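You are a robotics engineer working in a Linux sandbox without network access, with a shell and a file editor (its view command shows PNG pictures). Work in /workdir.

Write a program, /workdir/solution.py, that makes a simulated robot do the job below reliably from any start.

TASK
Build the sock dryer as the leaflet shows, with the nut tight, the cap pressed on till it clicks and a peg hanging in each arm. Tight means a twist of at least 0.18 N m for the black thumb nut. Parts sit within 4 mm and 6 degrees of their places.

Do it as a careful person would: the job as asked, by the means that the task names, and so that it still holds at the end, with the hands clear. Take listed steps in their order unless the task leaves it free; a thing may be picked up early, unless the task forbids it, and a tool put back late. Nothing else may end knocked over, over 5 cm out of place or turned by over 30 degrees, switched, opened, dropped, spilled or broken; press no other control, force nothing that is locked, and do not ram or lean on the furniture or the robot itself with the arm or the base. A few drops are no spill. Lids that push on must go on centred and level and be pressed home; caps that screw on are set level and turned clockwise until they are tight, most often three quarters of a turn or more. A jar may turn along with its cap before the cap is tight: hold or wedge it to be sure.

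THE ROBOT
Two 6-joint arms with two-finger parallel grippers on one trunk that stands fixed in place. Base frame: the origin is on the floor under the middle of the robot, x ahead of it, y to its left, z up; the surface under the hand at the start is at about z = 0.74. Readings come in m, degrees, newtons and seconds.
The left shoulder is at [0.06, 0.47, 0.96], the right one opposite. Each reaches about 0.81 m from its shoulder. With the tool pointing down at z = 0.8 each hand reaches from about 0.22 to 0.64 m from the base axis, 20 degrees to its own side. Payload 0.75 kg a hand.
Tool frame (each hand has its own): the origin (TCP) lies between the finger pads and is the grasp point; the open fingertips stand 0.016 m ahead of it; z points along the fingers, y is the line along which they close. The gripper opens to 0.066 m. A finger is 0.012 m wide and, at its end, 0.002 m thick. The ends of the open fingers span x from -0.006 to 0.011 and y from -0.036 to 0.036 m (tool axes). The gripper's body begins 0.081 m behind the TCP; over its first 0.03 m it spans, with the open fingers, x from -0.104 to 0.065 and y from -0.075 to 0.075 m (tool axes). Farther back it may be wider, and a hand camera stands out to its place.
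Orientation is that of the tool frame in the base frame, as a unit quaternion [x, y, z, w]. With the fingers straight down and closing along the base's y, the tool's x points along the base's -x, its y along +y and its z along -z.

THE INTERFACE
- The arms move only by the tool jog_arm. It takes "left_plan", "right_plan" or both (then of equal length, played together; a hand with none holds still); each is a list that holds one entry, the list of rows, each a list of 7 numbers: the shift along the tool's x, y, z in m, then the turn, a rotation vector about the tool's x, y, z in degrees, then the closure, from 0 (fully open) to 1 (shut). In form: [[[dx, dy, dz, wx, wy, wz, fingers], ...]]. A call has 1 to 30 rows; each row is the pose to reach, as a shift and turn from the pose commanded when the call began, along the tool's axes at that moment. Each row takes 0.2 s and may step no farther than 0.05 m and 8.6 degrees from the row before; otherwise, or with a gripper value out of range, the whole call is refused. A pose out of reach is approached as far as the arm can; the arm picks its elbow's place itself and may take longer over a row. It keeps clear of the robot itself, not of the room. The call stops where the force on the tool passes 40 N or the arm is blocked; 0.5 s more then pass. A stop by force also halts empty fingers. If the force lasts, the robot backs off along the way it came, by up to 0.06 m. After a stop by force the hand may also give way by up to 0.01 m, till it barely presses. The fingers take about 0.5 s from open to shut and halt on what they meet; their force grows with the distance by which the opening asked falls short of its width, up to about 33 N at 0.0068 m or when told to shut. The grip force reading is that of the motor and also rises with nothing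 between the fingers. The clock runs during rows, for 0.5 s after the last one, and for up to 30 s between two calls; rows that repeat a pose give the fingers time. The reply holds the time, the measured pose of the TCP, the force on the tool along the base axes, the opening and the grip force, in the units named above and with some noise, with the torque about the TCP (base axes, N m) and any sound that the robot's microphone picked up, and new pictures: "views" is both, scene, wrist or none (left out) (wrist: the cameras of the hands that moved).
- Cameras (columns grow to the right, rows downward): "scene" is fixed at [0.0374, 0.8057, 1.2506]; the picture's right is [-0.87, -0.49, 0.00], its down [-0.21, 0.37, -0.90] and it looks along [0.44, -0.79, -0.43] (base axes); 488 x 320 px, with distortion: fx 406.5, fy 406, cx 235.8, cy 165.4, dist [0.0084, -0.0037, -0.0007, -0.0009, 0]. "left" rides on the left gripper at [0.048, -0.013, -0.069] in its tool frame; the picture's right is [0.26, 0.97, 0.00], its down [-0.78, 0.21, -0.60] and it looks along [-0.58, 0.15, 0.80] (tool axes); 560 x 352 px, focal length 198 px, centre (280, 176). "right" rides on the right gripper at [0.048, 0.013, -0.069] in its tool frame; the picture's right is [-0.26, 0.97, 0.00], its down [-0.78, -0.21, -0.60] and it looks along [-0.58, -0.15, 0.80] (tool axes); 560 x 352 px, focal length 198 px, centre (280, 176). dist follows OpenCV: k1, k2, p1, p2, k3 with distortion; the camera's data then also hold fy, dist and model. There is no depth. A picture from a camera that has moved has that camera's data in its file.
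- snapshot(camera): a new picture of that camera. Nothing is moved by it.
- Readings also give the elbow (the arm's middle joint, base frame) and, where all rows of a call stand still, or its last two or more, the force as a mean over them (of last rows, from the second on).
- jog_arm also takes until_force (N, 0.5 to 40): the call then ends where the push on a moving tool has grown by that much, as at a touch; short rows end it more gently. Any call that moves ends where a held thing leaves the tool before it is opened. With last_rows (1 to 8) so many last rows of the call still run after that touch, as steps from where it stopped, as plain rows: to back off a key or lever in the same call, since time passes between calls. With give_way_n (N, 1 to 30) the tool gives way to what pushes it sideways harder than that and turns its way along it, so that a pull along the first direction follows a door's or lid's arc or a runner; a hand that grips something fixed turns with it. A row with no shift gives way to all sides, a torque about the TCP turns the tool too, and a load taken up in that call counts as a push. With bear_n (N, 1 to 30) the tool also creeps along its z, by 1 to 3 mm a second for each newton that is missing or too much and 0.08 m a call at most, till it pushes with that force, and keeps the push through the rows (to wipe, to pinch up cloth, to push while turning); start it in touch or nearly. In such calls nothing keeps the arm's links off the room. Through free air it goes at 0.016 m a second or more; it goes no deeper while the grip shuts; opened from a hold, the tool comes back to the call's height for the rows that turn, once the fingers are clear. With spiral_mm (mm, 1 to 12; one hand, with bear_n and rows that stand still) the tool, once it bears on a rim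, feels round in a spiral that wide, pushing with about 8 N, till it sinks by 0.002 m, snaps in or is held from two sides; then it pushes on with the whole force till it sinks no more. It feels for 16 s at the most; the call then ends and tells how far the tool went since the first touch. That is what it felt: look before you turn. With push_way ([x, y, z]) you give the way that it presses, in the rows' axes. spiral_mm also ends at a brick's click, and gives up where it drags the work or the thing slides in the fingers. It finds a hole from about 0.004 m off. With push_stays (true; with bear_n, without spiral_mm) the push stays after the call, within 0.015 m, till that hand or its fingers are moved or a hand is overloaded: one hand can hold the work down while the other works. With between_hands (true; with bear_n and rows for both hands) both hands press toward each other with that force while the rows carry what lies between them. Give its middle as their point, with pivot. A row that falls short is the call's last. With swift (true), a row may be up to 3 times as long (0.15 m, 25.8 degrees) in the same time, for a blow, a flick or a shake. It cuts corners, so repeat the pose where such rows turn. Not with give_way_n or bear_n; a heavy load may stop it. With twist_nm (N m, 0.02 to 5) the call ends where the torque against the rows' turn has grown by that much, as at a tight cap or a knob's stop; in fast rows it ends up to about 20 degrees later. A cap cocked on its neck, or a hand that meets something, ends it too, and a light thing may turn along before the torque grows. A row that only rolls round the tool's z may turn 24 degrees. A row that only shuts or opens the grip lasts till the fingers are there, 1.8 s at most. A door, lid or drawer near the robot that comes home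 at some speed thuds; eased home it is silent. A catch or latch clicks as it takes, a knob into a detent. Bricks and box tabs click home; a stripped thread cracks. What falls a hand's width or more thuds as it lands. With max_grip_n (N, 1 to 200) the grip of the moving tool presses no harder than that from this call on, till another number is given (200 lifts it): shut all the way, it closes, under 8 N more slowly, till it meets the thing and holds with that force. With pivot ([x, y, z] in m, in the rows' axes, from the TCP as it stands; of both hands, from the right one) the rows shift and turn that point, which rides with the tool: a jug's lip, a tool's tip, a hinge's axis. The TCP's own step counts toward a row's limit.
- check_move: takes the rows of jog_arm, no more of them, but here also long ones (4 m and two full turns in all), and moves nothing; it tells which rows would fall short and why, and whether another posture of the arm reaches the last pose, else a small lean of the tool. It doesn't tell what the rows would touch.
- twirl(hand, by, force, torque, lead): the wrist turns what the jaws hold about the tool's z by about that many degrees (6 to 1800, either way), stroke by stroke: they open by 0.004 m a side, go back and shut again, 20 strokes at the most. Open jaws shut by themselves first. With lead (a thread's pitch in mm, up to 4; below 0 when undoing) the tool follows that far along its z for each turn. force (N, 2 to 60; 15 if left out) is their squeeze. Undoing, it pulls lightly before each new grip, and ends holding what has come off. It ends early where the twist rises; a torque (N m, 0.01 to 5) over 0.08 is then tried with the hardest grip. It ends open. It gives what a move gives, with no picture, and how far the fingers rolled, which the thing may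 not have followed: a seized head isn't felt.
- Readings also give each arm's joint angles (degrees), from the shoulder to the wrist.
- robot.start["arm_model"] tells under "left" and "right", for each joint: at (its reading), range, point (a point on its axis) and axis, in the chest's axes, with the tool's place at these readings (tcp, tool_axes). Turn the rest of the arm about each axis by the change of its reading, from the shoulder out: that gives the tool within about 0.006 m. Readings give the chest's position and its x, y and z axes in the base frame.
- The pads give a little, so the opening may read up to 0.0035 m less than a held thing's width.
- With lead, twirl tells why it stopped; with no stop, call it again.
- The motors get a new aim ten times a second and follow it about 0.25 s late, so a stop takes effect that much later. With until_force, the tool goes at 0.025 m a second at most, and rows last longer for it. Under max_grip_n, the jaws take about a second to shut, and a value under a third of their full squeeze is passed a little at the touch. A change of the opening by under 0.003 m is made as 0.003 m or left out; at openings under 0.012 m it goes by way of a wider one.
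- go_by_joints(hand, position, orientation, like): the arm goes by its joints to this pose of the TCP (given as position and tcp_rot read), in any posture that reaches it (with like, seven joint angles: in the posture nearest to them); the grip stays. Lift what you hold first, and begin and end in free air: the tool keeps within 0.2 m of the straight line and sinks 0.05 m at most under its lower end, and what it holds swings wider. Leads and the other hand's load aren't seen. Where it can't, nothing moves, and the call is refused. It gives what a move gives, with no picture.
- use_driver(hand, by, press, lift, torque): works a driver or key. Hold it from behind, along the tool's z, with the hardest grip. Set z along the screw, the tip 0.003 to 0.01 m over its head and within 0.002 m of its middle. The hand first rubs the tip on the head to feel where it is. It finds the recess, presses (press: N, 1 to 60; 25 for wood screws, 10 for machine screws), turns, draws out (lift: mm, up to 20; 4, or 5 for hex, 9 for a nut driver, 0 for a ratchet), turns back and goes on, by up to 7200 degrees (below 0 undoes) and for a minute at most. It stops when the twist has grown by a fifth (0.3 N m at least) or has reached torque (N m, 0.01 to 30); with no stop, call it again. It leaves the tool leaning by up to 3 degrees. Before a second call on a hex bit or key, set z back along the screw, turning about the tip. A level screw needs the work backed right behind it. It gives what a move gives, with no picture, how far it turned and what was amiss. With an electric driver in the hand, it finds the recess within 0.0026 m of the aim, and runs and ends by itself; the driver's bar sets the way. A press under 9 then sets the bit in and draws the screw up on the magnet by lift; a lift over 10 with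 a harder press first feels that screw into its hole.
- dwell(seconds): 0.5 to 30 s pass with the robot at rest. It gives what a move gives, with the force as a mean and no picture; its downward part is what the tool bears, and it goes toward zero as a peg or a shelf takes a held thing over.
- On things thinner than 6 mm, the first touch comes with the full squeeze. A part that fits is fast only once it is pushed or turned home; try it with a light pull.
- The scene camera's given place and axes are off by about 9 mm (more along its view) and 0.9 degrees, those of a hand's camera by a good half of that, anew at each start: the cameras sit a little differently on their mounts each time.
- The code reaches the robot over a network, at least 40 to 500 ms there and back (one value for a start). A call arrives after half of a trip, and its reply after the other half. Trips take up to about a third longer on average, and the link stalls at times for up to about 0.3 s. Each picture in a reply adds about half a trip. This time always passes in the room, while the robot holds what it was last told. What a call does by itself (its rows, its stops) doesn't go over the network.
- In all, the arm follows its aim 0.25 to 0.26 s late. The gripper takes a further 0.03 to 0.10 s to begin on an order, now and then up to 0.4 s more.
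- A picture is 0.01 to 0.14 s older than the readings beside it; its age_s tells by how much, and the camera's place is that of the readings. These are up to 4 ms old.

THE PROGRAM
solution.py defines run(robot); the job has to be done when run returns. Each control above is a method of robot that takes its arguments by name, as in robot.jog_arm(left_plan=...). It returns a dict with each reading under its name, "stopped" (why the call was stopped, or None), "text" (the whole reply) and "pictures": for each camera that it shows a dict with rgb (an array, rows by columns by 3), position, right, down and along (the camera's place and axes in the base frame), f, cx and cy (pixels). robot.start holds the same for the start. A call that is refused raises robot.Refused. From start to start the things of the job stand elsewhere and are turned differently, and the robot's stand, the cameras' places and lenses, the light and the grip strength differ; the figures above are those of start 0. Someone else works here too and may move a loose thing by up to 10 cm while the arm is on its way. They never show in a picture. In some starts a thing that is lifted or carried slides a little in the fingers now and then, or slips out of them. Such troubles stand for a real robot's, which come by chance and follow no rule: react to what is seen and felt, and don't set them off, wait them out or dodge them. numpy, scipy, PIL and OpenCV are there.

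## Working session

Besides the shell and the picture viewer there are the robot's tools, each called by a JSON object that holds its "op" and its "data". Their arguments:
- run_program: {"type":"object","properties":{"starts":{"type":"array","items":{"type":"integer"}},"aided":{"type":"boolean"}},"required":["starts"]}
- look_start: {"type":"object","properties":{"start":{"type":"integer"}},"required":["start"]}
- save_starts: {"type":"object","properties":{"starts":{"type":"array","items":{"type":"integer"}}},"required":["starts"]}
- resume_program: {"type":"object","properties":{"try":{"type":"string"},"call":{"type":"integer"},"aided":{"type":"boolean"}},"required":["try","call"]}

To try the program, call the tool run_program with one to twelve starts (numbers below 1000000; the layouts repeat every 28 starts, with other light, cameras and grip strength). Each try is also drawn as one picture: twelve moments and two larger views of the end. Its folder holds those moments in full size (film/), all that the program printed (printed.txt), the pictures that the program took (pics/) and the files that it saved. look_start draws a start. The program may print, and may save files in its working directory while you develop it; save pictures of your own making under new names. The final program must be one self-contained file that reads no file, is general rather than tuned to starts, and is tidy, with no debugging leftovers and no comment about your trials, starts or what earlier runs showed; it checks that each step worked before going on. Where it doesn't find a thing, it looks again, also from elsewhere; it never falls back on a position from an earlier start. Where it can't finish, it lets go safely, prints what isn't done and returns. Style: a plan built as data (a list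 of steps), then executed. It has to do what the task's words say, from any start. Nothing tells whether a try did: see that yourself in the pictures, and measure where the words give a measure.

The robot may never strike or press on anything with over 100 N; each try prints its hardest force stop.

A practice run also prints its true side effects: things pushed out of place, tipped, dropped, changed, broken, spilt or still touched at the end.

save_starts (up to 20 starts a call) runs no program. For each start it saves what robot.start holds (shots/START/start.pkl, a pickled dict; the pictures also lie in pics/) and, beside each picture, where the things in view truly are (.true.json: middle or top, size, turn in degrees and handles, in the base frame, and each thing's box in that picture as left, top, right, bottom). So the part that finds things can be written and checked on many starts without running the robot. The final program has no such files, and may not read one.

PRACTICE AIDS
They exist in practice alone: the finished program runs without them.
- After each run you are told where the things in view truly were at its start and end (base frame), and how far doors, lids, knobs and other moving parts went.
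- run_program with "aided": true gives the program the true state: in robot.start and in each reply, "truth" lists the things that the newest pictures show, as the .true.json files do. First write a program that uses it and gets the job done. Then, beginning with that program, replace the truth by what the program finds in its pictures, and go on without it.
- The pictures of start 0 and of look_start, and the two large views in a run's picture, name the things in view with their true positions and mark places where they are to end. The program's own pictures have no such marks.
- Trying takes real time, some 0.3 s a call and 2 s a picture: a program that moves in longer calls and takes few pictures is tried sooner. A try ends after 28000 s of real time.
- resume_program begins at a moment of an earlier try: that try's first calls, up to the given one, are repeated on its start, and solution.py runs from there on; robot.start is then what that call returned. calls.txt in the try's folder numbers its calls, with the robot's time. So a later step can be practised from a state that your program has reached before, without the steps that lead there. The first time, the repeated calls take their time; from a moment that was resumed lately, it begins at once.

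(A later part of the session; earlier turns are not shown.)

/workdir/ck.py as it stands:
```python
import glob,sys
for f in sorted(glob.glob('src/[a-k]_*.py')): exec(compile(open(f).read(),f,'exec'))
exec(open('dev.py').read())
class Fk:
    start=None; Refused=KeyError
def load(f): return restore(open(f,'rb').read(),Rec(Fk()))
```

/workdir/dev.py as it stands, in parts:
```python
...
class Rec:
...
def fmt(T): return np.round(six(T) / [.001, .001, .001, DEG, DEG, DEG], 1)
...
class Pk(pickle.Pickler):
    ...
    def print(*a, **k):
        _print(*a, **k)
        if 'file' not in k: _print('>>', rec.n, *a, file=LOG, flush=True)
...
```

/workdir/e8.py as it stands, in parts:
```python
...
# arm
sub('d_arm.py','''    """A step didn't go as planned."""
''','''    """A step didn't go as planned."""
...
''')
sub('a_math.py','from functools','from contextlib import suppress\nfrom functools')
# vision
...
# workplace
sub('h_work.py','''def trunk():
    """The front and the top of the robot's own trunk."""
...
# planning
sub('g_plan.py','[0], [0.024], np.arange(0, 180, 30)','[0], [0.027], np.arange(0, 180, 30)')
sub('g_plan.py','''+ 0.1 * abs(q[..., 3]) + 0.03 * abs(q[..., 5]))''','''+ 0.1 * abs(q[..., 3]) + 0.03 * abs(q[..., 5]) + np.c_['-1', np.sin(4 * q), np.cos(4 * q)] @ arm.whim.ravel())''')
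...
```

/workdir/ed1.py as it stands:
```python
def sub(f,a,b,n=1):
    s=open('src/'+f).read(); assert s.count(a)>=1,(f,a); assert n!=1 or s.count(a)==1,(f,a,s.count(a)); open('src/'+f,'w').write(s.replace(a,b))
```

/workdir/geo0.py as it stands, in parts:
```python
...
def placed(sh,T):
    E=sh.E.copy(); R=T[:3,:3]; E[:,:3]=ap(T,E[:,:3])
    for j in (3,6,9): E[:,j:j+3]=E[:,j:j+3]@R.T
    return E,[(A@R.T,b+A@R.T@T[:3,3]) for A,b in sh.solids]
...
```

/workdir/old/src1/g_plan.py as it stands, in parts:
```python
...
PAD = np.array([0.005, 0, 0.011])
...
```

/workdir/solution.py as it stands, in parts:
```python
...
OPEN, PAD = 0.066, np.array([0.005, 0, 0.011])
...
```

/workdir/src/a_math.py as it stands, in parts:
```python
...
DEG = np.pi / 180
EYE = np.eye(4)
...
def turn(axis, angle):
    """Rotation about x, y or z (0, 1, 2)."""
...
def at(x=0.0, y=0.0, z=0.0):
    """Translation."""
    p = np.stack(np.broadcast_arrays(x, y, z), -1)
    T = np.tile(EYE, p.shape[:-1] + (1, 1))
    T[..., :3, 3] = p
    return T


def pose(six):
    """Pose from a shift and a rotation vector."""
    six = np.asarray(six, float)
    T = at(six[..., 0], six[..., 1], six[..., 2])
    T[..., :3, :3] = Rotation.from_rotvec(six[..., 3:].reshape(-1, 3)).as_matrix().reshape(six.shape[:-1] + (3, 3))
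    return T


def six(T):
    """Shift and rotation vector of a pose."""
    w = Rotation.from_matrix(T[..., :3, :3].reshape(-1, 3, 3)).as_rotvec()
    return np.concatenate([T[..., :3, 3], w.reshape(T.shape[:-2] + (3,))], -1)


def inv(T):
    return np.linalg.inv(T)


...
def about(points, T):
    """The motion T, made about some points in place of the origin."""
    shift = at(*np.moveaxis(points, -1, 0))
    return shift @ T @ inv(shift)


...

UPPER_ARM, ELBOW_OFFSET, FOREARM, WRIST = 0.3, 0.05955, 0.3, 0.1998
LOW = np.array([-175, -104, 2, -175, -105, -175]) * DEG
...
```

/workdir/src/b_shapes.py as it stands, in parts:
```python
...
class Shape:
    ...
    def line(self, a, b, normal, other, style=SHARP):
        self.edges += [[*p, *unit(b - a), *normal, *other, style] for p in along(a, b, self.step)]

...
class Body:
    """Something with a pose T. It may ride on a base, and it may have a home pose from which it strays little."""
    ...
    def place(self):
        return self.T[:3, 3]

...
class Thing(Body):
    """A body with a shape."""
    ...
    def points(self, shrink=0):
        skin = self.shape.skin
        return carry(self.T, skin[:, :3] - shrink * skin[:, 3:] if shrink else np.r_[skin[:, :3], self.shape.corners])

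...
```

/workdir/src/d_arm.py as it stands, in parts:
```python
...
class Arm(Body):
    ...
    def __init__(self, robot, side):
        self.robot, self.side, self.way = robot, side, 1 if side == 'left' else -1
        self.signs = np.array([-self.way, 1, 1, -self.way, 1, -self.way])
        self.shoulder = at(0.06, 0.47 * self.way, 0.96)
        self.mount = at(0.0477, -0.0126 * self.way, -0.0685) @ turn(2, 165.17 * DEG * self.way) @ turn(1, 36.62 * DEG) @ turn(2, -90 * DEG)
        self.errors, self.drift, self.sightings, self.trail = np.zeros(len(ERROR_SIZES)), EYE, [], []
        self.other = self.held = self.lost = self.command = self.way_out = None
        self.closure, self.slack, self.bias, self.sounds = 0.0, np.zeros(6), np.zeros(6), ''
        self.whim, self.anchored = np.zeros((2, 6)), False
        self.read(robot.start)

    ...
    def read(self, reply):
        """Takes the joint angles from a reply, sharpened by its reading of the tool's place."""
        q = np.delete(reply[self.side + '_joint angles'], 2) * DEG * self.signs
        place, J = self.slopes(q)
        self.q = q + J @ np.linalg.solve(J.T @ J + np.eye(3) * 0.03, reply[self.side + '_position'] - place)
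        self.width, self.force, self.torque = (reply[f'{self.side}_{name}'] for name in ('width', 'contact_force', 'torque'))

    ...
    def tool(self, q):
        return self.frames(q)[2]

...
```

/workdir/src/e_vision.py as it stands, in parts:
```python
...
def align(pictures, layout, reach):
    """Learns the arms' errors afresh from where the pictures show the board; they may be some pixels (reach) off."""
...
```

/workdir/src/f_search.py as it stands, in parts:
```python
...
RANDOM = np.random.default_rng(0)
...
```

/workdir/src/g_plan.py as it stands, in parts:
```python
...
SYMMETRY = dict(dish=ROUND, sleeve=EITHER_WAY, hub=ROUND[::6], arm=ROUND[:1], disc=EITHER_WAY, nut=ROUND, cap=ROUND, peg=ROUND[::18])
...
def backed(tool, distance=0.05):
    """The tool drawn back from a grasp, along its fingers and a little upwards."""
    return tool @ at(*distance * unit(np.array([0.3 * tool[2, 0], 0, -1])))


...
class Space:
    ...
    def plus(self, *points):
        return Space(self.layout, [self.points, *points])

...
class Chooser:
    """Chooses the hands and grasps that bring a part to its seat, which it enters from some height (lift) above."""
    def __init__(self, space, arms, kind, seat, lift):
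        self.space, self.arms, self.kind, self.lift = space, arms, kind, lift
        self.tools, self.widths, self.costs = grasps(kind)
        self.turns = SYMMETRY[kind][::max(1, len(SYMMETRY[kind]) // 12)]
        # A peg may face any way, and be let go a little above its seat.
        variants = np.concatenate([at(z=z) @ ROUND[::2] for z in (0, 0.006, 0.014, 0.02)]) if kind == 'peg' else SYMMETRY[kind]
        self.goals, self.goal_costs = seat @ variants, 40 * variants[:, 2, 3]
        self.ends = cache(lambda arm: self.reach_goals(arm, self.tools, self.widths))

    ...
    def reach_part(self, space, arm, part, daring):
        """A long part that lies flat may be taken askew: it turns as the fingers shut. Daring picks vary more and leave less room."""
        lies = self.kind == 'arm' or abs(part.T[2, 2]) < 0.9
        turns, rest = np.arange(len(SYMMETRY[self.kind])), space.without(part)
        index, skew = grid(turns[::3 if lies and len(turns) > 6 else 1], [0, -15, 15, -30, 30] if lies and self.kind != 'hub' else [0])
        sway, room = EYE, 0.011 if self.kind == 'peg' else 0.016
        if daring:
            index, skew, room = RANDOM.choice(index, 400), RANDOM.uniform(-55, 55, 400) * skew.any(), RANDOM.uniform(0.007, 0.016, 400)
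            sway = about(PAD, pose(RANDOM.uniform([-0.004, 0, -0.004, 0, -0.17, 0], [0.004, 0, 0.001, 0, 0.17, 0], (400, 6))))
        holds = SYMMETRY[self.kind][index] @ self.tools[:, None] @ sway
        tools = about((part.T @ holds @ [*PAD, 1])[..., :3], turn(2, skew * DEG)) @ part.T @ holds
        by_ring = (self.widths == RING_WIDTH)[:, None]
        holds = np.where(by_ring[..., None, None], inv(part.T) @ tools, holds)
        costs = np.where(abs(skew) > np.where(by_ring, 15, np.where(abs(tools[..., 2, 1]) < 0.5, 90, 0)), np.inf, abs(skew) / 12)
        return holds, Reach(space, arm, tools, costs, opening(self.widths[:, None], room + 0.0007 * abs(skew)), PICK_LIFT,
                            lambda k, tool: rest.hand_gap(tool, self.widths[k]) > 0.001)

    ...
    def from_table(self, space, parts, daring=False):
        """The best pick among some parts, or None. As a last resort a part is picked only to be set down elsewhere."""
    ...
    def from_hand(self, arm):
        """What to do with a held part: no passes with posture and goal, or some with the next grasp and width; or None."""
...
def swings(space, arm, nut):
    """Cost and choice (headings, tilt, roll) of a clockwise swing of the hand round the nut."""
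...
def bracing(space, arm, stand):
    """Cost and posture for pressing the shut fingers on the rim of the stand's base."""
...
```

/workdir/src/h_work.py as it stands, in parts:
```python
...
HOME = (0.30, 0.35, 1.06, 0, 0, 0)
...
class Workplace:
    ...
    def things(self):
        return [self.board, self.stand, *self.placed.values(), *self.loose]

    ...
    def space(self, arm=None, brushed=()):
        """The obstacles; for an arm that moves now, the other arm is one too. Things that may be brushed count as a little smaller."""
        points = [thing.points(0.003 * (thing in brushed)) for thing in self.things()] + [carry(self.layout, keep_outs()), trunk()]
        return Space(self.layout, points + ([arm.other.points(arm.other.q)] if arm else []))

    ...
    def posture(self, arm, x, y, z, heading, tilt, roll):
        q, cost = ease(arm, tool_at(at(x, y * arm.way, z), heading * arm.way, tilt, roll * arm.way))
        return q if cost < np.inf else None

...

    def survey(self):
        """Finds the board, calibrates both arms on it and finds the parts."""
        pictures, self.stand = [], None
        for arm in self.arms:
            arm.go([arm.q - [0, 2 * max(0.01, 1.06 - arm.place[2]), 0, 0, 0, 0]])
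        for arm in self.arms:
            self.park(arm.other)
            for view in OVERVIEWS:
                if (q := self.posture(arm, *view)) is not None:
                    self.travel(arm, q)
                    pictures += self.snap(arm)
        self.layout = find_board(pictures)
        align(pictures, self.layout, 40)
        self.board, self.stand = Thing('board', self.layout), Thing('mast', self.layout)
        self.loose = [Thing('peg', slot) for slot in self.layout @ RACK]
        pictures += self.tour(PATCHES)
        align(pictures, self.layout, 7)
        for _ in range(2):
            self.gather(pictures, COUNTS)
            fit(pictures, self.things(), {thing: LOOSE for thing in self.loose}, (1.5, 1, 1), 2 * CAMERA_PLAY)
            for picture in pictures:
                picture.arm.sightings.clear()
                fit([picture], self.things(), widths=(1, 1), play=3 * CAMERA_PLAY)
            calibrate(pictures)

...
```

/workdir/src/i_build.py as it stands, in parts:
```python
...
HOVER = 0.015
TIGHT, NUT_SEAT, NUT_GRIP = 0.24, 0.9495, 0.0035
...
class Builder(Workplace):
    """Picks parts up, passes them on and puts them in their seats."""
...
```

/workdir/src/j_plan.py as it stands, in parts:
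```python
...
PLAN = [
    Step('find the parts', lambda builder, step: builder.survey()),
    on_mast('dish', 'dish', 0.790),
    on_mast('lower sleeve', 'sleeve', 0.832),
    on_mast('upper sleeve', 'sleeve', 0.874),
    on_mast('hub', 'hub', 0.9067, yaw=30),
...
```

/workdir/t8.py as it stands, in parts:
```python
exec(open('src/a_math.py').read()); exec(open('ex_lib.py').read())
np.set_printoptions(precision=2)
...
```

```bash
cd /workdir; export OMP_NUM_THREADS=1 OPENBLAS_NUM_THREADS=1
cat > e9.py <<'E'
from ed1 import sub
sub('h_work.py','''        align(pictures, self.layout, 40)
''','''        align(pictures, self.layout, 40)
        self.recentre()
''')
sub('h_work.py','''    def survey(self):''','''    def recentre(self):
        """Moves board and arms together, so that the shoulders come to lie where the drawing has them."""
        left, right = bases = [arm.shoulder @ pose(arm.errors[:6]) for arm in self.arms]
        back = at(SHOULDER[0]) @ turn(2, np.arctan2(*(left - right)[:2, 3])) @ at(*-(left + right)[:2, 3] / 2)
        self.layout = back @ self.layout
        for arm, base in zip(self.arms, bases):
            arm.errors[:6] = six(inv(arm.shoulder) @ back @ base)

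    def survey(self):''')
sub('d_arm.py','self.shoulder = at(0.06, 0.47 * self.way, 0.96)','self.shoulder = at(*SHOULDER * [1, self.way, 1])')
sub('a_math.py','UPPER_ARM, ELBOW_OFFSET','SHOULDER = np.array([0.06, 0.47, 0.96])\nUPPER_ARM, ELBOW_OFFSET') if 0 else None
s=open('src/a_math.py').read().replace('UPPER_ARM, ELBOW_OFFSET, FOREARM, WRIST =','SHOULDER = np.array([0.06, 0.47, 0.96])\nUPPER_ARM, ELBOW_OFFSET, FOREARM, WRIST =');open('src/a_math.py','w').write(s)
E
cat ed1.py; python3 e9.py
cat > t47.py <<'E'
from off import *
Fk.start=pickle.load(open('shots/0/start.pkl','rb'))
for run,ck in [a.split(':') for a in sys.argv[1:]]:
    b=load(f'runs/028_start{run}/ck_{ck}.pkl'); b.recentre() if 0 else None
    for a in b.arms: a.q=b.posture(a,*HOME); a.held=None; a.drift=EYE
    k=int(ck)+1
    print('==',run,ck,[t.kind for t in b.loose])
    for step in PLAN[k:k+(6 if PLAN[k].kind=='peg' else 1)]:
        seat=Body(step.seat,b.placed.get(step.base,b.stand)); parts=[p for p in b.loose if p.kind==step.kind]
        if not parts: break
        t=time.time()
        c=Chooser(b.space(),b.arms,step.kind,seat.T,step.depth+HOVER)
        p=c.from_table(b.space(),parts) or c.from_table(b.space(),parts,daring=True) or c.from_table(b.space(brushed=set(b.things())-set(parts)),parts,daring=True)
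        print(step.name,'none' if not p else '',f'{time.time()-t:.1f}s')
        if not p: break
        a=p.arm; a.held=Thing(step.kind,inv(p.grasp),a); a.grip=p.width
        b.loose.remove(p.part)
        Chooser(b.space(),b.arms,step.kind,seat.T,step.depth+HOVER).from_hand(a); a.held=None
        b.placed[step.name]=Thing(step.kind,step.seat,seat.base)
E
python3 t47.py 11:14 27:14 > o1.txt 2>&1 & python3 t47.py 13:11 7:14 > o2.txt 2>&1; wait; cat o1.txt o2.txt
```

```text
def sub(f,a,b,n=1):
    s=open('src/'+f).read(); assert s.count(a)>=1,(f,a); assert n!=1 or s.count(a)==1,(f,a,s.count(a)); open('src/'+f,'w').write(s.replace(a,b))
== 11 14 ['peg', 'peg', 'peg', 'peg', 'peg', 'peg']
   pick 7.2s right {} skew 0 w 0.022 0.033 part [ 0.601 -0.497  0.789] pad [-0.     0.     0.027] z [-0.12  0.7  -0.7 ] q [ -16.   51.   65.   34.   87. -128.]
peg 1  7.3s
   from_hand 0.0s right (0, (array([ 31.,  39.,  61.,  28.,  46., -56.]), np.float64(0.921)))
   pick 10.0s right {} skew 0 w 0.022 0.033 part [ 0.604 -0.545  0.789] pad [ 0.    -0.     0.027] z [ 0.22  0.42 -0.88] q [ -16.   36.   87.   27.   55. -101.]
peg 2  10.0s
   from_hand 0.1s right (0, (array([ 30.,  28.,  74.,  -4.,  48., -11.]), np.float64(0.922)))
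   pick 7.4s right {} skew 0 w 0.022 0.033 part [ 0.594 -0.403  0.789] pad [-0.    -0.     0.027] z [-0.04  0.51 -0.86] q [  -1.   41.   78.   26.   67. -111.]
peg 3  7.4s
   from_hand 0.1s right (0, (array([48., 37., 59., -7., 54., -1.]), np.float64(0.922)))
   pick 12.2s right {} skew 0 w 0.022 0.033 part [ 0.597 -0.45   0.789] pad [ 0.    -0.     0.027] z [ 0.  0. -1.] q [ 5. 39. 76. -7. 65. -2.]
peg 4  12.2s
   from_hand 0.2s right (0, (array([32., 27., 71., -7., 83., -7.]), np.float64(0.922)))
   pick 15.4s right {} skew 0 w 0.022 0.033 part [ 0.587 -0.309  0.789] pad [ 0.    -0.     0.027] z [-0.01 -0.   -1.  ] q [ 21.  45.  65.  -7.  71. -12.]
peg 5  15.4s
   from_hand 0.4s right (0, (array([ 52.,  35.,  59.,  -6.,  86., 143.]), np.float64(0.922)))
   pick 12.8s right {} skew 0 w 0.022 0.033 part [ 0.59  -0.356  0.789] pad [-0.     0.     0.027] z [-0.01 -0.   -1.  ] q [16. 42. 70. -7. 68. 12.]
peg 6  12.8s
   from_hand 0.2s right (0, (array([45., 19., 85., -7., 77.,  6.]), np.float64(0.92)))
== 27 14 ['peg', 'peg', 'peg', 'peg', 'peg', 'peg']
   pick 36.7s right {} skew 0 w 0.022 0.033 part [ 0.553 -0.321  0.789] pad [ 0.    -0.     0.027] z [-0.01 -0.   -1.  ] q [20. 46. 63. -2. 73. -5.]
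peg 1  36.7s
   from_hand 3.3s right None
   pick 4.8s right {} skew 0 w 0.022 0.033 part [ 0.559 -0.227  0.789] pad [ 0.    -0.     0.027] z [ 0.42  0.57 -0.71] q [ 19.  36.  95.  67.  30. -90.]
peg 2  4.9s
   from_hand 0.1s right (0, (array([40., 40., 59., -5., 37.,  9.]), np.float64(0.921)))
   pick 4.0s right {} skew 0 w 0.022 0.033 part [ 0.556 -0.274  0.789] pad [ 0.    -0.     0.027] z [ 0.52  0.69 -0.51] q [  10.   38.  105.  -77.  -40. -132.]
peg 3  4.0s
   from_hand 0.0s right (0, (array([  60.,   50.,   49.,  -43.,   30., -126.]), np.float64(0.936)))
   pick 11.1s right {} skew 0 w 0.022 0.033 part [ 0.55  -0.368  0.789] pad [-0.    -0.     0.027] z [ 0.02  0.5  -0.87] q [  4.  42.  76.  32.  66. -99.]
peg 4  11.1s
   from_hand 0.2s right (0, (array([ 37.,  28.,  74.,  17.,  56., -34.]), np.float64(0.922)))
   pick 13.5s right {} skew 0 w 0.022 0.033 part [ 0.546 -0.415  0.789] pad [ 0.    -0.     0.027] z [ 0.3   0.39 -0.87] q [ -1.  32.  96.  37.  43. 100.]
peg 5  13.5s
   from_hand 0.1s right (0, (array([  62.,   42.,   51.,  -14.,   62., -148.]), np.float64(0.922)))
   pick 6.8s right {} skew 0 w 0.022 0.033 part [ 0.563 -0.18   0.789] pad [-0.     0.     0.027] z [ 0.14  0.23 -0.96] q [ 30.  49.  58.   8.  61. -32.]
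peg 6  6.8s
   from_hand 0.1s right (0, (array([53., 32., 64., -1., 73., -1.]), np.float64(0.923)))
== 13 11 ['peg', 'peg', 'peg', 'peg', 'peg', 'peg', 'nut', 'cap']
nut none 2.9s
== 7 14 ['peg', 'peg', 'peg', 'peg', 'peg', 'peg']
   pick 4.4s right {} skew 0 w 0.022 0.033 part [ 0.515 -0.296  0.789] pad [-0.     0.     0.027] z [ 0.    0.86 -0.5 ] q [-1. 43. 94. 68. 69. 48.]
peg 1  4.4s
   from_hand 0.0s right (0, (array([ 42.,  49.,  50.,  45.,  36., 128.]), np.float64(0.93)))
   pick 8.5s right {} skew 0 w 0.022 0.033 part [ 0.515 -0.343  0.789] pad [-0.     0.     0.027] z [ 0.31  0.64 -0.71] q [  -1.   28.  112.   71.   43. -120.]
peg 2  8.5s
   from_hand 0.1s right (0, (array([42., 33., 74.,  2., 29.,  3.]), np.float64(0.916)))
   pick 8.0s right {} skew 0 w 0.022 0.033 part [ 0.515 -0.202  0.789] pad [-0.     0.     0.027] z [ 0.86 -0.04 -0.5 ] q [ 46.  35. 112.  72. -43. 145.]
peg 3  8.0s
   from_hand 0.0s right (0, (array([  64.,   44.,   60.,  -48.,   29., -122.]), np.float64(0.924)))
   pick 16.7s right {} skew 0 w 0.022 0.033 part [ 0.515 -0.249  0.789] pad [-0.     0.     0.027] z [-0.01 -0.   -1.  ] q [26. 39. 76.  0. 65.  5.]
peg 4  16.7s
   from_hand 0.4s right (0, (array([  44.,   35.,   58.,    2.,   84., -145.]), np.float64(0.916)))
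   pick 10.8s right {} skew 0 w 0.022 0.033 part [ 0.515 -0.155  0.789] pad [0.    0.    0.027] z [ 0.25  0.42 -0.87] q [ 30.  34.  91.  28.  32. -48.]
peg 5  10.8s
   from_hand 0.1s right (0, (array([64., 34., 65., -4., 51.,  6.]), np.float64(0.917)))
   pick 14.8s right {} skew 0 w 0.022 0.033 part [ 0.515 -0.391  0.789] pad [-0.     0.     0.027] z [ 0.   -0.01 -1.  ] q [10. 32. 90. -0. 58. 13.]
peg 6  14.8s
   from_hand 0.2s right (0, (array([57., 33., 62., -1., 83., -2.]), np.float64(0.917)))
```

```bash
cd /workdir; export OMP_NUM_THREADS=1 OPENBLAS_NUM_THREADS=1; cat t43.py; grep -v "wind\|   sight\|   take" runs/028_start13/trace.txt | tail -22 | cut -c1-200
```

```text
from off import *
b=load('runs/028_start13/ck_11.pkl'); nut=[t for t in b.loose if t.kind=='nut'][0]; arm=b.arms[1]
lo,hi=np.array([-90,0,0,-.005,-35]),np.array([120,80,.010,.005,35])
def mk(v,r): return tool_at(at(*nut.place)@at(z=v[:,2]),v[:,0],v[:,1],r)@at(v[:,3])@about(PAD,turn(0,v[:,4]*DEG))
for name,things in (('all',[t for t in b.things() if t is not nut]),('nopegs',[t for t in b.things() if t.kind not in('peg','nut')])):
  sp=Space(b.layout,[t.points() for t in things])
  for r in (0,180):
    v=RANDOM.uniform(lo,hi,(20000,5))
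    for it in range(8):
        T=mk(v,r); q,c=ease(arm,T); ok=np.nonzero(c<np.inf)[0][:600]
        g=np.array([sp.hand_gap(T[i],.038) for i in ok]); o=np.argsort(-g)[:40]; best=v[ok[o]]
        v=np.clip(np.r_[best,best[RANDOM.integers(0,len(best),2000)]+RANDOM.normal(size=(2000,5))*(hi-lo)*.06*.75**it],lo,hi)
    print(name,r,round(g[o[0]]*1000,1),best[0]*[1,1,1000,1000,1],np.round(q[ok[o[0]]]/DEG))
   gather 898 14 nut:0.82@[ 0.662 -0.157  0.757] up 1.0 missing []
>> 898 nut: no nut can be taken
   gather 942 14 nut:0.79@[ 0.663 -0.157  0.757] up 1.0 missing []
>> 942 nut: no nut can be taken
   gather 987 14 nut:0.74@[ 0.662 -0.156  0.756] up 1.0 missing []
>> 987 nut: no nut can be taken
   gather 1031 14 nut:0.78@[ 0.662 -0.156  0.757] up 1.0 missing []
>> 1031 nut: no nut can be taken
   gather 1075 14 nut:0.80@[ 0.663 -0.156  0.756] up 1.0 missing []
>> 1075 nut: no nut can be taken
   gather 1119 14 nut:0.83@[ 0.662 -0.156  0.756] up 1.0 missing []
>> 1119 nut: no nut can be taken
   gather 1163 14 nut:0.78@[ 0.666 -0.156  0.753] up 0.9 missing []
>> 1163 nut: no nut can be taken
   gather 1207 14 nut:0.67@[ 0.662 -0.156  0.757] up 1.0 missing []
>> 1207 nut: no nut can be taken
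   gather 1251 14 nut:0.81@[ 0.666 -0.155  0.753] up 0.9 missing []
>> 1251 nut: no nut can be taken
   gather 1297 14 nut:0.83@[ 0.662 -0.157  0.758] up 1.0 missing []
>> 1297 nut: no nut can be taken
CK 12 call 1297 t 2384 23:11:24
>> 1297 FAILED 12 nut
```

```bash
cd /workdir; export OMP_NUM_THREADS=1 OPENBLAS_NUM_THREADS=1
cat > e10.py <<'E'
from ed1 import sub
sub('g_plan.py','''        sway, room = EYE, 0.011''','''        sway, lean, room = EYE, 0.0, 0.011''')
sub('g_plan.py','''        holds = SYMMETRY[self.kind][index] @ self.tools[:, None] @ sway
        tools = about((part.T @ holds @ [*PAD, 1])[..., :3], turn(2, skew * DEG)) @ part.T @ holds
''','''            lean = RANDOM.uniform(-15, 15, 400) * (RANDOM.random(400) < 0.7) * (self.kind != 'arm')
        holds = SYMMETRY[self.kind][index] @ self.tools[:, None] @ sway
        tools = about((part.T @ holds @ [*PAD, 1])[..., :3], turn(2, skew * DEG)) @ part.T @ holds @ about(PAD, turn(0, lean * DEG))
''')
sub('g_plan.py','np.inf, abs(skew) / 12)','np.inf, abs(skew) / 12 + abs(lean) / 8)')
sub('g_plan.py','(0, 0.006, 0.014, 0.02)','(0, 0.006, 0.014, 0.02, 0.025)')
E
python3 e10.py
python3 t47.py 13:11 13:11 13:11 13:11 > o1.txt 2>&1 & python3 t47.py 27:14 > o2.txt 2>&1; wait; cat o1.txt o2.txt
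```

```text
== 13 11 ['peg', 'peg', 'peg', 'peg', 'peg', 'peg', 'nut', 'cap']
nut none 3.2s
== 13 11 ['peg', 'peg', 'peg', 'peg', 'peg', 'peg', 'nut', 'cap']
nut none 3.2s
== 13 11 ['peg', 'peg', 'peg', 'peg', 'peg', 'peg', 'nut', 'cap']
nut none 3.3s
== 13 11 ['peg', 'peg', 'peg', 'peg', 'peg', 'peg', 'nut', 'cap']
nut none 3.4s
== 27 14 ['peg', 'peg', 'peg', 'peg', 'peg', 'peg']
   pick 49.6s right {} skew 0 w 0.022 0.033 part [ 0.55  -0.368  0.789] pad [-0.     0.     0.027] z [ 0.02  0.5  -0.87] q [ 3. 43. 76. 32. 66. 80.]
peg 1  49.7s
   from_hand 5.6s right (np.int64(1), (array([0.   , 0.   , 0.004]), np.float64(0.0072)))
   pick 6.7s right {} skew 0 w 0.022 0.033 part [ 0.559 -0.227  0.789] pad [ 0.    -0.     0.027] z [ 0.42  0.57 -0.71] q [ 19.  36.  95.  67.  30. -90.]
peg 2  6.7s
   from_hand 0.1s right (0, (array([40., 40., 59., -5., 37.,  9.]), np.float64(0.921)))
   pick 5.8s right {} skew 0 w 0.022 0.033 part [ 0.556 -0.274  0.789] pad [ 0.    -0.     0.027] z [ 0.85 -0.11 -0.51] q [ 36.  37. 109.  63. -36. 148.]
peg 3  5.8s
   from_hand 0.1s right (0, (array([  60.,   50.,   49.,  -43.,   30., -126.]), np.float64(0.936)))
   pick 14.0s right {} skew 0 w 0.022 0.033 part [ 0.553 -0.321  0.789] pad [ 0.    -0.     0.027] z [ 0.25 -0.02 -0.97] q [21. 37. 82. -9. 49. 31.]
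peg 4  14.0s
   from_hand 0.2s right (0, (array([42., 36., 56., -3., 75.,  9.]), np.float64(0.922)))
   pick 14.2s right {} skew 0 w 0.022 0.033 part [ 0.546 -0.415  0.789] pad [ 0.    -0.     0.027] z [ 0.3   0.39 -0.87] q [ -1.  32.  96.  37.  43. 100.]
peg 5  14.2s
   from_hand 0.1s right (0, (array([  62.,   42.,   51.,  -14.,   62., -148.]), np.float64(0.922)))
   pick 7.0s right {} skew 0 w 0.022 0.033 part [ 0.563 -0.18   0.789] pad [-0.     0.     0.027] z [ 0.14  0.23 -0.96] q [ 30.  49.  58.   8.  61. -32.]
peg 6  7.0s
   from_hand 0.1s right (0, (array([53., 32., 64., -1., 73., -1.]), np.float64(0.923)))
```

```bash
cd /workdir; export OMP_NUM_THREADS=1 OPENBLAS_NUM_THREADS=1; python3 t43.py; python3 - <<'E'
import json,glob,numpy as np
for s in range(28):
    T={}
    for f in glob.glob(f'shots/{s}/pics/*.true.json'):
        for t in json.load(open(f))['things']:
            T.setdefault(t['name'],[]).append(t['centre'])
    pegs=T['hanging peg']; x0=pegs[0][0]-.076; y0=max(p[1] for p in pegs)+.175
    print(s,round(x0,3),round(y0,3),*[(k.split()[-1],np.round(np.array(T[k][0][:2])-[x0,y0],3).tolist()) for k in ('black thumb nut','mast cap','clamp disc','dryer hub') if k in T])
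E
```

```text
all 0 -3.1 [-57.1    47.485   4.654   2.419 -35.   ] [ 39.  66.  54. -71.  45. 128.]
all 180 1.1 [ 5.079 20.148  7.864  4.917 12.456] [  26.   68.   33.    6.   57. -164.]
nopegs 0 -3.3 [-67.048   0.      8.566  -4.832 -24.408] [27. 66. 37. -2. 53. 95.]
nopegs 180 4.1 [ 5.251 18.14   9.533  4.905 19.459] [  24.   69.   32. -164.  -56.    8.]
0 0.485 -0.08 ('hub', [-0.146, -0.168])
1 0.485 -0.08 ('hub', [-0.081, -0.162])
2 0.485 -0.08 ('hub', [0.021, -0.258])
3 0.535 -0.03 ('hub', [-0.035, -0.188])
4 0.485 -0.08 ('hub', [-0.089, -0.17])
5 0.485 -0.03 ('hub', [-0.049, -0.177])
6 0.485 -0.08 ('nut', [0.123, -0.223]) ('disc', [-0.009, -0.307]) ('hub', [-0.142, -0.169])
7 0.435 0.02 ('hub', [0.008, -0.261])
8 0.485 -0.08 ('hub', [-0.026, -0.173])
9 0.485 -0.08 ('hub', [-0.123, -0.282])
10 0.535 0.02 ('hub', [-0.008, -0.245])
11 0.485 -0.13 ('disc', [-0.006, -0.248]) ('hub', [-0.16, -0.171])
12 0.485 0.02 ('hub', [-0.064, -0.168])
13 0.535 -0.027 ('disc', [-0.059, -0.214]) ('hub', [-0.176, -0.212])
14 0.485 -0.08 ('hub', [-0.017, -0.197])
15 0.485 -0.08 ('hub', [-0.064, -0.189])
16 0.485 -0.03 ('hub', [-0.022, -0.166])
17 0.535 -0.08 ('disc', [-0.099, -0.205]) ('hub', [-0.017, -0.161])
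18 0.485 -0.08 ('nut', [-0.028, -0.267]) ('disc', [-0.145, -0.306]) ('hub', [-0.105, -0.216])
19 0.485 -0.127 ('disc', [0.016, -0.246]) ('hub', [-0.048, -0.117])
20 0.485 -0.13 ('hub', [-0.063, -0.222])
21 0.485 -0.03 ('hub', [-0.166, -0.267])
22 0.535 0.02 ('hub', [-0.022, -0.187])
23 0.535 -0.13 ('hub', [-0.041, -0.169])
24 0.435 0.02 ('disc', [-0.086, -0.285]) ('hub', [0.014, -0.308])
25 0.485 -0.08 ('hub', [-0.063, -0.215])
26 0.585 0.02 ('hub', [0.01, -0.164])
27 0.485 0.02 ('hub', [-0.014, -0.203])
```

```bash
cd /workdir; export OMP_NUM_THREADS=1 OPENBLAS_NUM_THREADS=1; ls runs; cat > t48.py <<'E'
from off import *
seen=set()
for f in sorted(glob.glob('runs/*/ck_00.pkl'))[::-1]:
    s=f.split('start')[1].split('/')[0]
    if s in seen: continue
    try: b=load(f)
    except Exception as e: continue
    seen.add(s)
    print(s,fmt(b.layout)[[0,1,5]],*[(t.kind,np.round((inv(b.layout)@t.T)[:2,3],3).tolist(),round(t.T[2,2],1)) for t in b.loose if t.kind in('nut','cap','disc')])
E
python3 t48.py
```

```text
002_start1
004_start0
005_start0
006_start0
007_start0
008_start0
009_start1
009_start2
010_start1
010_start2
010_start3
010_start4
011_start0
011_start19
011_start20
011_start22
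011_start26
011_start7
012_start10
012_start11
012_start13
012_start16
012_start22
012_start23
012_start25
012_start26
012_start27
012_start7
013_start0
014_start0
015_start0
016_start0
017_start0
018_start0
019_start0
020_start0
021_start0
022_start0
023_start0
024_start0
025_start0
026_start0
026_start17
026_start4
027_start13
027_start17
027_start22
027_start26
028_start0
028_start11
028_start13
028_start17
028_start19
028_start20
028_start22
028_start23
028_start26
028_start27
028_start4
028_start7
029_start7
7 [440.  20.   0.] ('disc', [-0.082, -0.277], np.float64(1.0)) ('nut', [-0.039, -0.172], np.float64(1.0)) ('cap', [-0.17, -0.138], np.float64(1.0))
4 [480. -80.  -4.] ('disc', [0.003, -0.28], np.float64(1.0)) ('nut', [-0.184, -0.263], np.float64(1.0)) ('cap', [-0.18, -0.15], np.float64(1.0))
27 [500.  -0.  -4.] ('disc', [-0.096, -0.306], np.float64(1.0)) ('nut', [-0.187, -0.283], np.float64(1.0)) ('cap', [-0.074, -0.127], np.float64(1.0))
20 [ 500. -160.    0.] ('disc', [-0.05, -0.3], np.float64(1.0)) ('nut', [-0.191, -0.222], np.float64(1.0)) ('cap', [-0.117, -0.437], np.float64(1.0))
19 [480. -80.   0.] ('disc', [0.015, -0.293], np.float64(1.0)) ('nut', [-0.164, -0.225], np.float64(1.0)) ('cap', [-0.139, -0.373], np.float64(1.0))
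13 [540.  20.   0.] ('disc', [-0.06, -0.261], np.float64(1.0)) ('nut', [0.122, -0.176], np.float64(1.0)) ('cap', [-0.107, -0.065], np.float64(1.0))
11 [ 500. -140.    4.] ('disc', [-0.007, -0.248], np.float64(1.0)) ('nut', [-0.113, -0.274], np.float64(1.0)) ('cap', [-0.012, -0.118], np.float64(1.0))
0 [480. -80.   0.] ('disc', [0.031, -0.217], np.float64(1.0)) ('nut', [-0.072, -0.235], np.float64(1.0)) ('cap', [0.01, -0.135], np.float64(1.0))
26 [560.  20.   0.] ('disc', [-0.009, -0.308], np.float64(1.0)) ('nut', [-0.113, -0.215], np.float64(1.0)) ('cap', [-0.119, -0.07], np.float64(1.0))
22 [540.  -0.   0.] ('disc', [0.024, -0.28], np.float64(1.0)) ('nut', [-0.1, -0.234], np.float64(1.0)) ('cap', [-0.19, -0.337], np.float64(1.0))
17 [ 540. -100.    0.] ('disc', [-0.1, -0.205], np.float64(1.0)) ('nut', [0.129, -0.277], np.float64(1.0)) ('cap', [-0.18, -0.134], np.float64(1.0))
```

```bash
cd /workdir; export OMP_NUM_THREADS=1 OPENBLAS_NUM_THREADS=1; cat > t49.py <<'E'
from off import *
G=sys.modules['ck'].__dict__
Fk.start=pickle.load(open('shots/0/start.pkl','rb'))
def world(x,y,upto):
    b=Builder(Rec(Fk())); b.layout=at(x,y); b.board,b.stand=Thing('board',b.layout),Thing('mast',b.layout)
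    for a in b.arms: a.q=b.posture(a,*HOME)
    b.loose=[Thing('peg', T) for T in b.layout@RACK]
    for step in PLAN[1:upto]:
        if step.action is Builder.tighten: continue
        b.placed[step.name]=Thing(step.kind,step.seat if step.kind!='nut' else at(z=NUT_SEAT),b.placed.get(step.base,b.stand))
    return b
if __name__=='__main__':
  G['say']=lambda *a:None
  for mx,my in eval(sys.argv[1]):
    out=[]
    for nx,ny in ((.123,-.176),(.123,-.223),(.129,-.277),(.123,-.32)):
        b=world(mx,my,12); nut=Thing('nut',b.layout@at(nx,ny,.757)); b.loose.append(nut); step=PLAN[12]
        c=Chooser(b.space(),b.arms,'nut',b.stand.T@step.seat,step.depth+HOVER)
        for lv,f in enumerate((lambda:c.from_table(b.space(),[nut]),lambda:c.from_table(b.space(),[nut],daring=True),lambda:c.from_table(b.space(brushed=set(b.things())-{nut}),[nut],daring=True))):
            p=f()
            if p: break
        out.append(f'{lv}' if p else '-')
    print(mx,my,out,flush=True)
E
python3 t49.py "[(.485,-.08),(.485,-.03),(.485,.02),(.535,-.13)]" > o1.txt & python3 t49.py "[(.535,-.08),(.535,-.03),(.535,.02),(.585,.02)]" > o2.txt; wait; cat o1.txt o2.txt
```

```text
0.485 -0.08 ['0', '0', '0', '0']
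0.485 -0.03 ['0', '0', '0', '0']
0.485 0.02 ['0', '0', '0', '0']
0.535 -0.13 ['0', '0', '0', '0']
0.535 -0.08 ['0', '0', '0', '0']
0.535 -0.03 ['2', '0', '0', '0']
0.535 0.02 ['-', '2', '1', '0']
0.585 0.02 ['-', '-', '-', '-']
```

```bash
cd /workdir; export OMP_NUM_THREADS=1 OPENBLAS_NUM_THREADS=1; cat > t50.py <<'E'
from t49 import *
def route(b,arm,q,name):
    t=time.time()
    try: w=b.space(arm).route(arm,q); arm.trail=[arm.q,*w]; r=f'{name}{len(w)}'
    except Blocked: r=name+'BLOCKED'
    arm.q=q; return r+f'({time.time()-t:.0f}s)'
for mx,my in eval(sys.argv[1]):
  for rep in range(2):
    b=world(mx,my,13); nut,space,choices=b.placed['nut'],b.space(),[]; t=time.time()
    for a in b.arms: a.whim=RANDOM.normal(size=(2, 6)) * [[np.pi], [0.12*rep]]
    for arm in b.arms:
        cost, swing = swings(space, arm, (*nut.place[:2], NUT_SEAT + NUT_GRIP))
        if swing:
            oc, q = bracing(space.plus(*[arm.points(q, OPEN) for q in swing[0][::2]]), arm.other, b.stand.T)
            choices.append((cost + oc, arm, swing, q))
    cost, arm, (path, headings, tilt, roll), q = min(choices, key=lambda choice: choice[0])
    o=arm.other; out=[f'{mx} {my} {cost:.1f} {arm.side} span {np.ptp(headings)} tilt {tilt} plan {time.time()-t:.0f}s']
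    out.append(route(b,o,o.line(q,[backed(o.tool(q))])[-1],'brace')); o.q=q; o.width=.002
    out.append(route(b,arm,arm.line(path[0],[backed(arm.tool(path[0]))])[-1],'swing'))
    o.q=o.line(q,[backed(o.tool(q))])[-1]; arm.q=arm.line(path[-1],[backed(arm.tool(path[-1]))])[-1]; o.width=OPEN
    out.append(route(b,o,b.posture(o,*HOME),'home')); out.append(route(b,arm,b.posture(arm,*HOME),'home'))
    print(*out,flush=True)
E
python3 t50.py "[(.485,-.08),(.485,-.03),(.485,.02),(.535,-.13),(.435,.02)]" > o1.txt 2>&1 & python3 t50.py "[(.535,-.08),(.535,-.03),(.535,.02),(.585,.02),(.485,-.13)]" > o2.txt 2>&1; wait; cat o1.txt o2.txt
```

```text
0.485 -0.08 3.6 right span 110.0 tilt 20 plan 6s brace2(10s) swing1(0s) home3(1s) home1(0s)
0.485 -0.08 3.7 right span 110.0 tilt 20 plan 5s brace2(1s) swing1(0s) home2(0s) home1(0s)
0.485 -0.03 3.9 right span 90.0 tilt 30 plan 4s brace3(3s) swing1(0s) home3(1s) home1(0s)
0.485 -0.03 4.1 right span 90.0 tilt 30 plan 5s brace3(2s) swing1(0s) home3(0s) home1(0s)
0.485 0.02 4.1 left span 90.0 tilt 40 plan 4s brace3(3s) swing1(0s) home3(1s) home1(0s)
0.485 0.02 4.1 left span 90.0 tilt 40 plan 4s brace3(2s) swing1(0s) home3(1s) home1(0s)
0.535 -0.13 3.7 right span 110.0 tilt 30 plan 0s brace2(1s) swing1(0s) home2(0s) home1(0s)
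0.535 -0.13 3.4 right span 110.0 tilt 30 plan 0s brace2(1s) swing1(0s) home2(0s) home1(0s)
0.435 0.02 3.5 left span 110.0 tilt 30 plan 5s brace2(3s) swing1(0s) home2(0s) home1(0s)
0.435 0.02 3.5 left span 110.0 tilt 20 plan 3s brace2(6s) swing1(0s) home3(0s) home1(0s)
0.535 -0.08 4.2 right span 90.0 tilt 30 plan 3s brace2(1s) swing1(0s) home2(0s) home1(0s)
0.535 -0.08 4.3 right span 90.0 tilt 30 plan 4s brace2(1s) swing1(0s) home2(0s) home1(0s)
0.535 -0.03 4.7 right span 70.0 tilt 40 plan 3s brace3(3s) swing1(0s) home3(1s) home1(0s)
0.535 -0.03 4.6 right span 90.0 tilt 40 plan 3s brace3(3s) swing1(0s) home5(2s) home1(0s)
0.535 0.02 4.7 left span 70.0 tilt 40 plan 2s brace3(2s) swing1(0s) home3(0s) home1(0s)
0.535 0.02 4.3 right span 70.0 tilt 50 plan 2s brace3(2s) swing1(0s) home3(1s) home1(0s)
0.585 0.02 5.4 left span 70.0 tilt 50 plan 1s brace2(1s) swing1(0s) home2(0s) home1(0s)
0.585 0.02 5.6 left span 70.0 tilt 50 plan 1s brace2(1s) swing1(0s) home2(0s) home1(0s)
0.485 -0.13 3.4 right span 110.0 tilt 20 plan 6s brace2(1s) swing1(0s) home2(0s) home1(0s)
0.485 -0.13 3.7 right span 110.0 tilt 20 plan 5s brace2(1s) swing1(0s) home2(0s) home1(0s)
```

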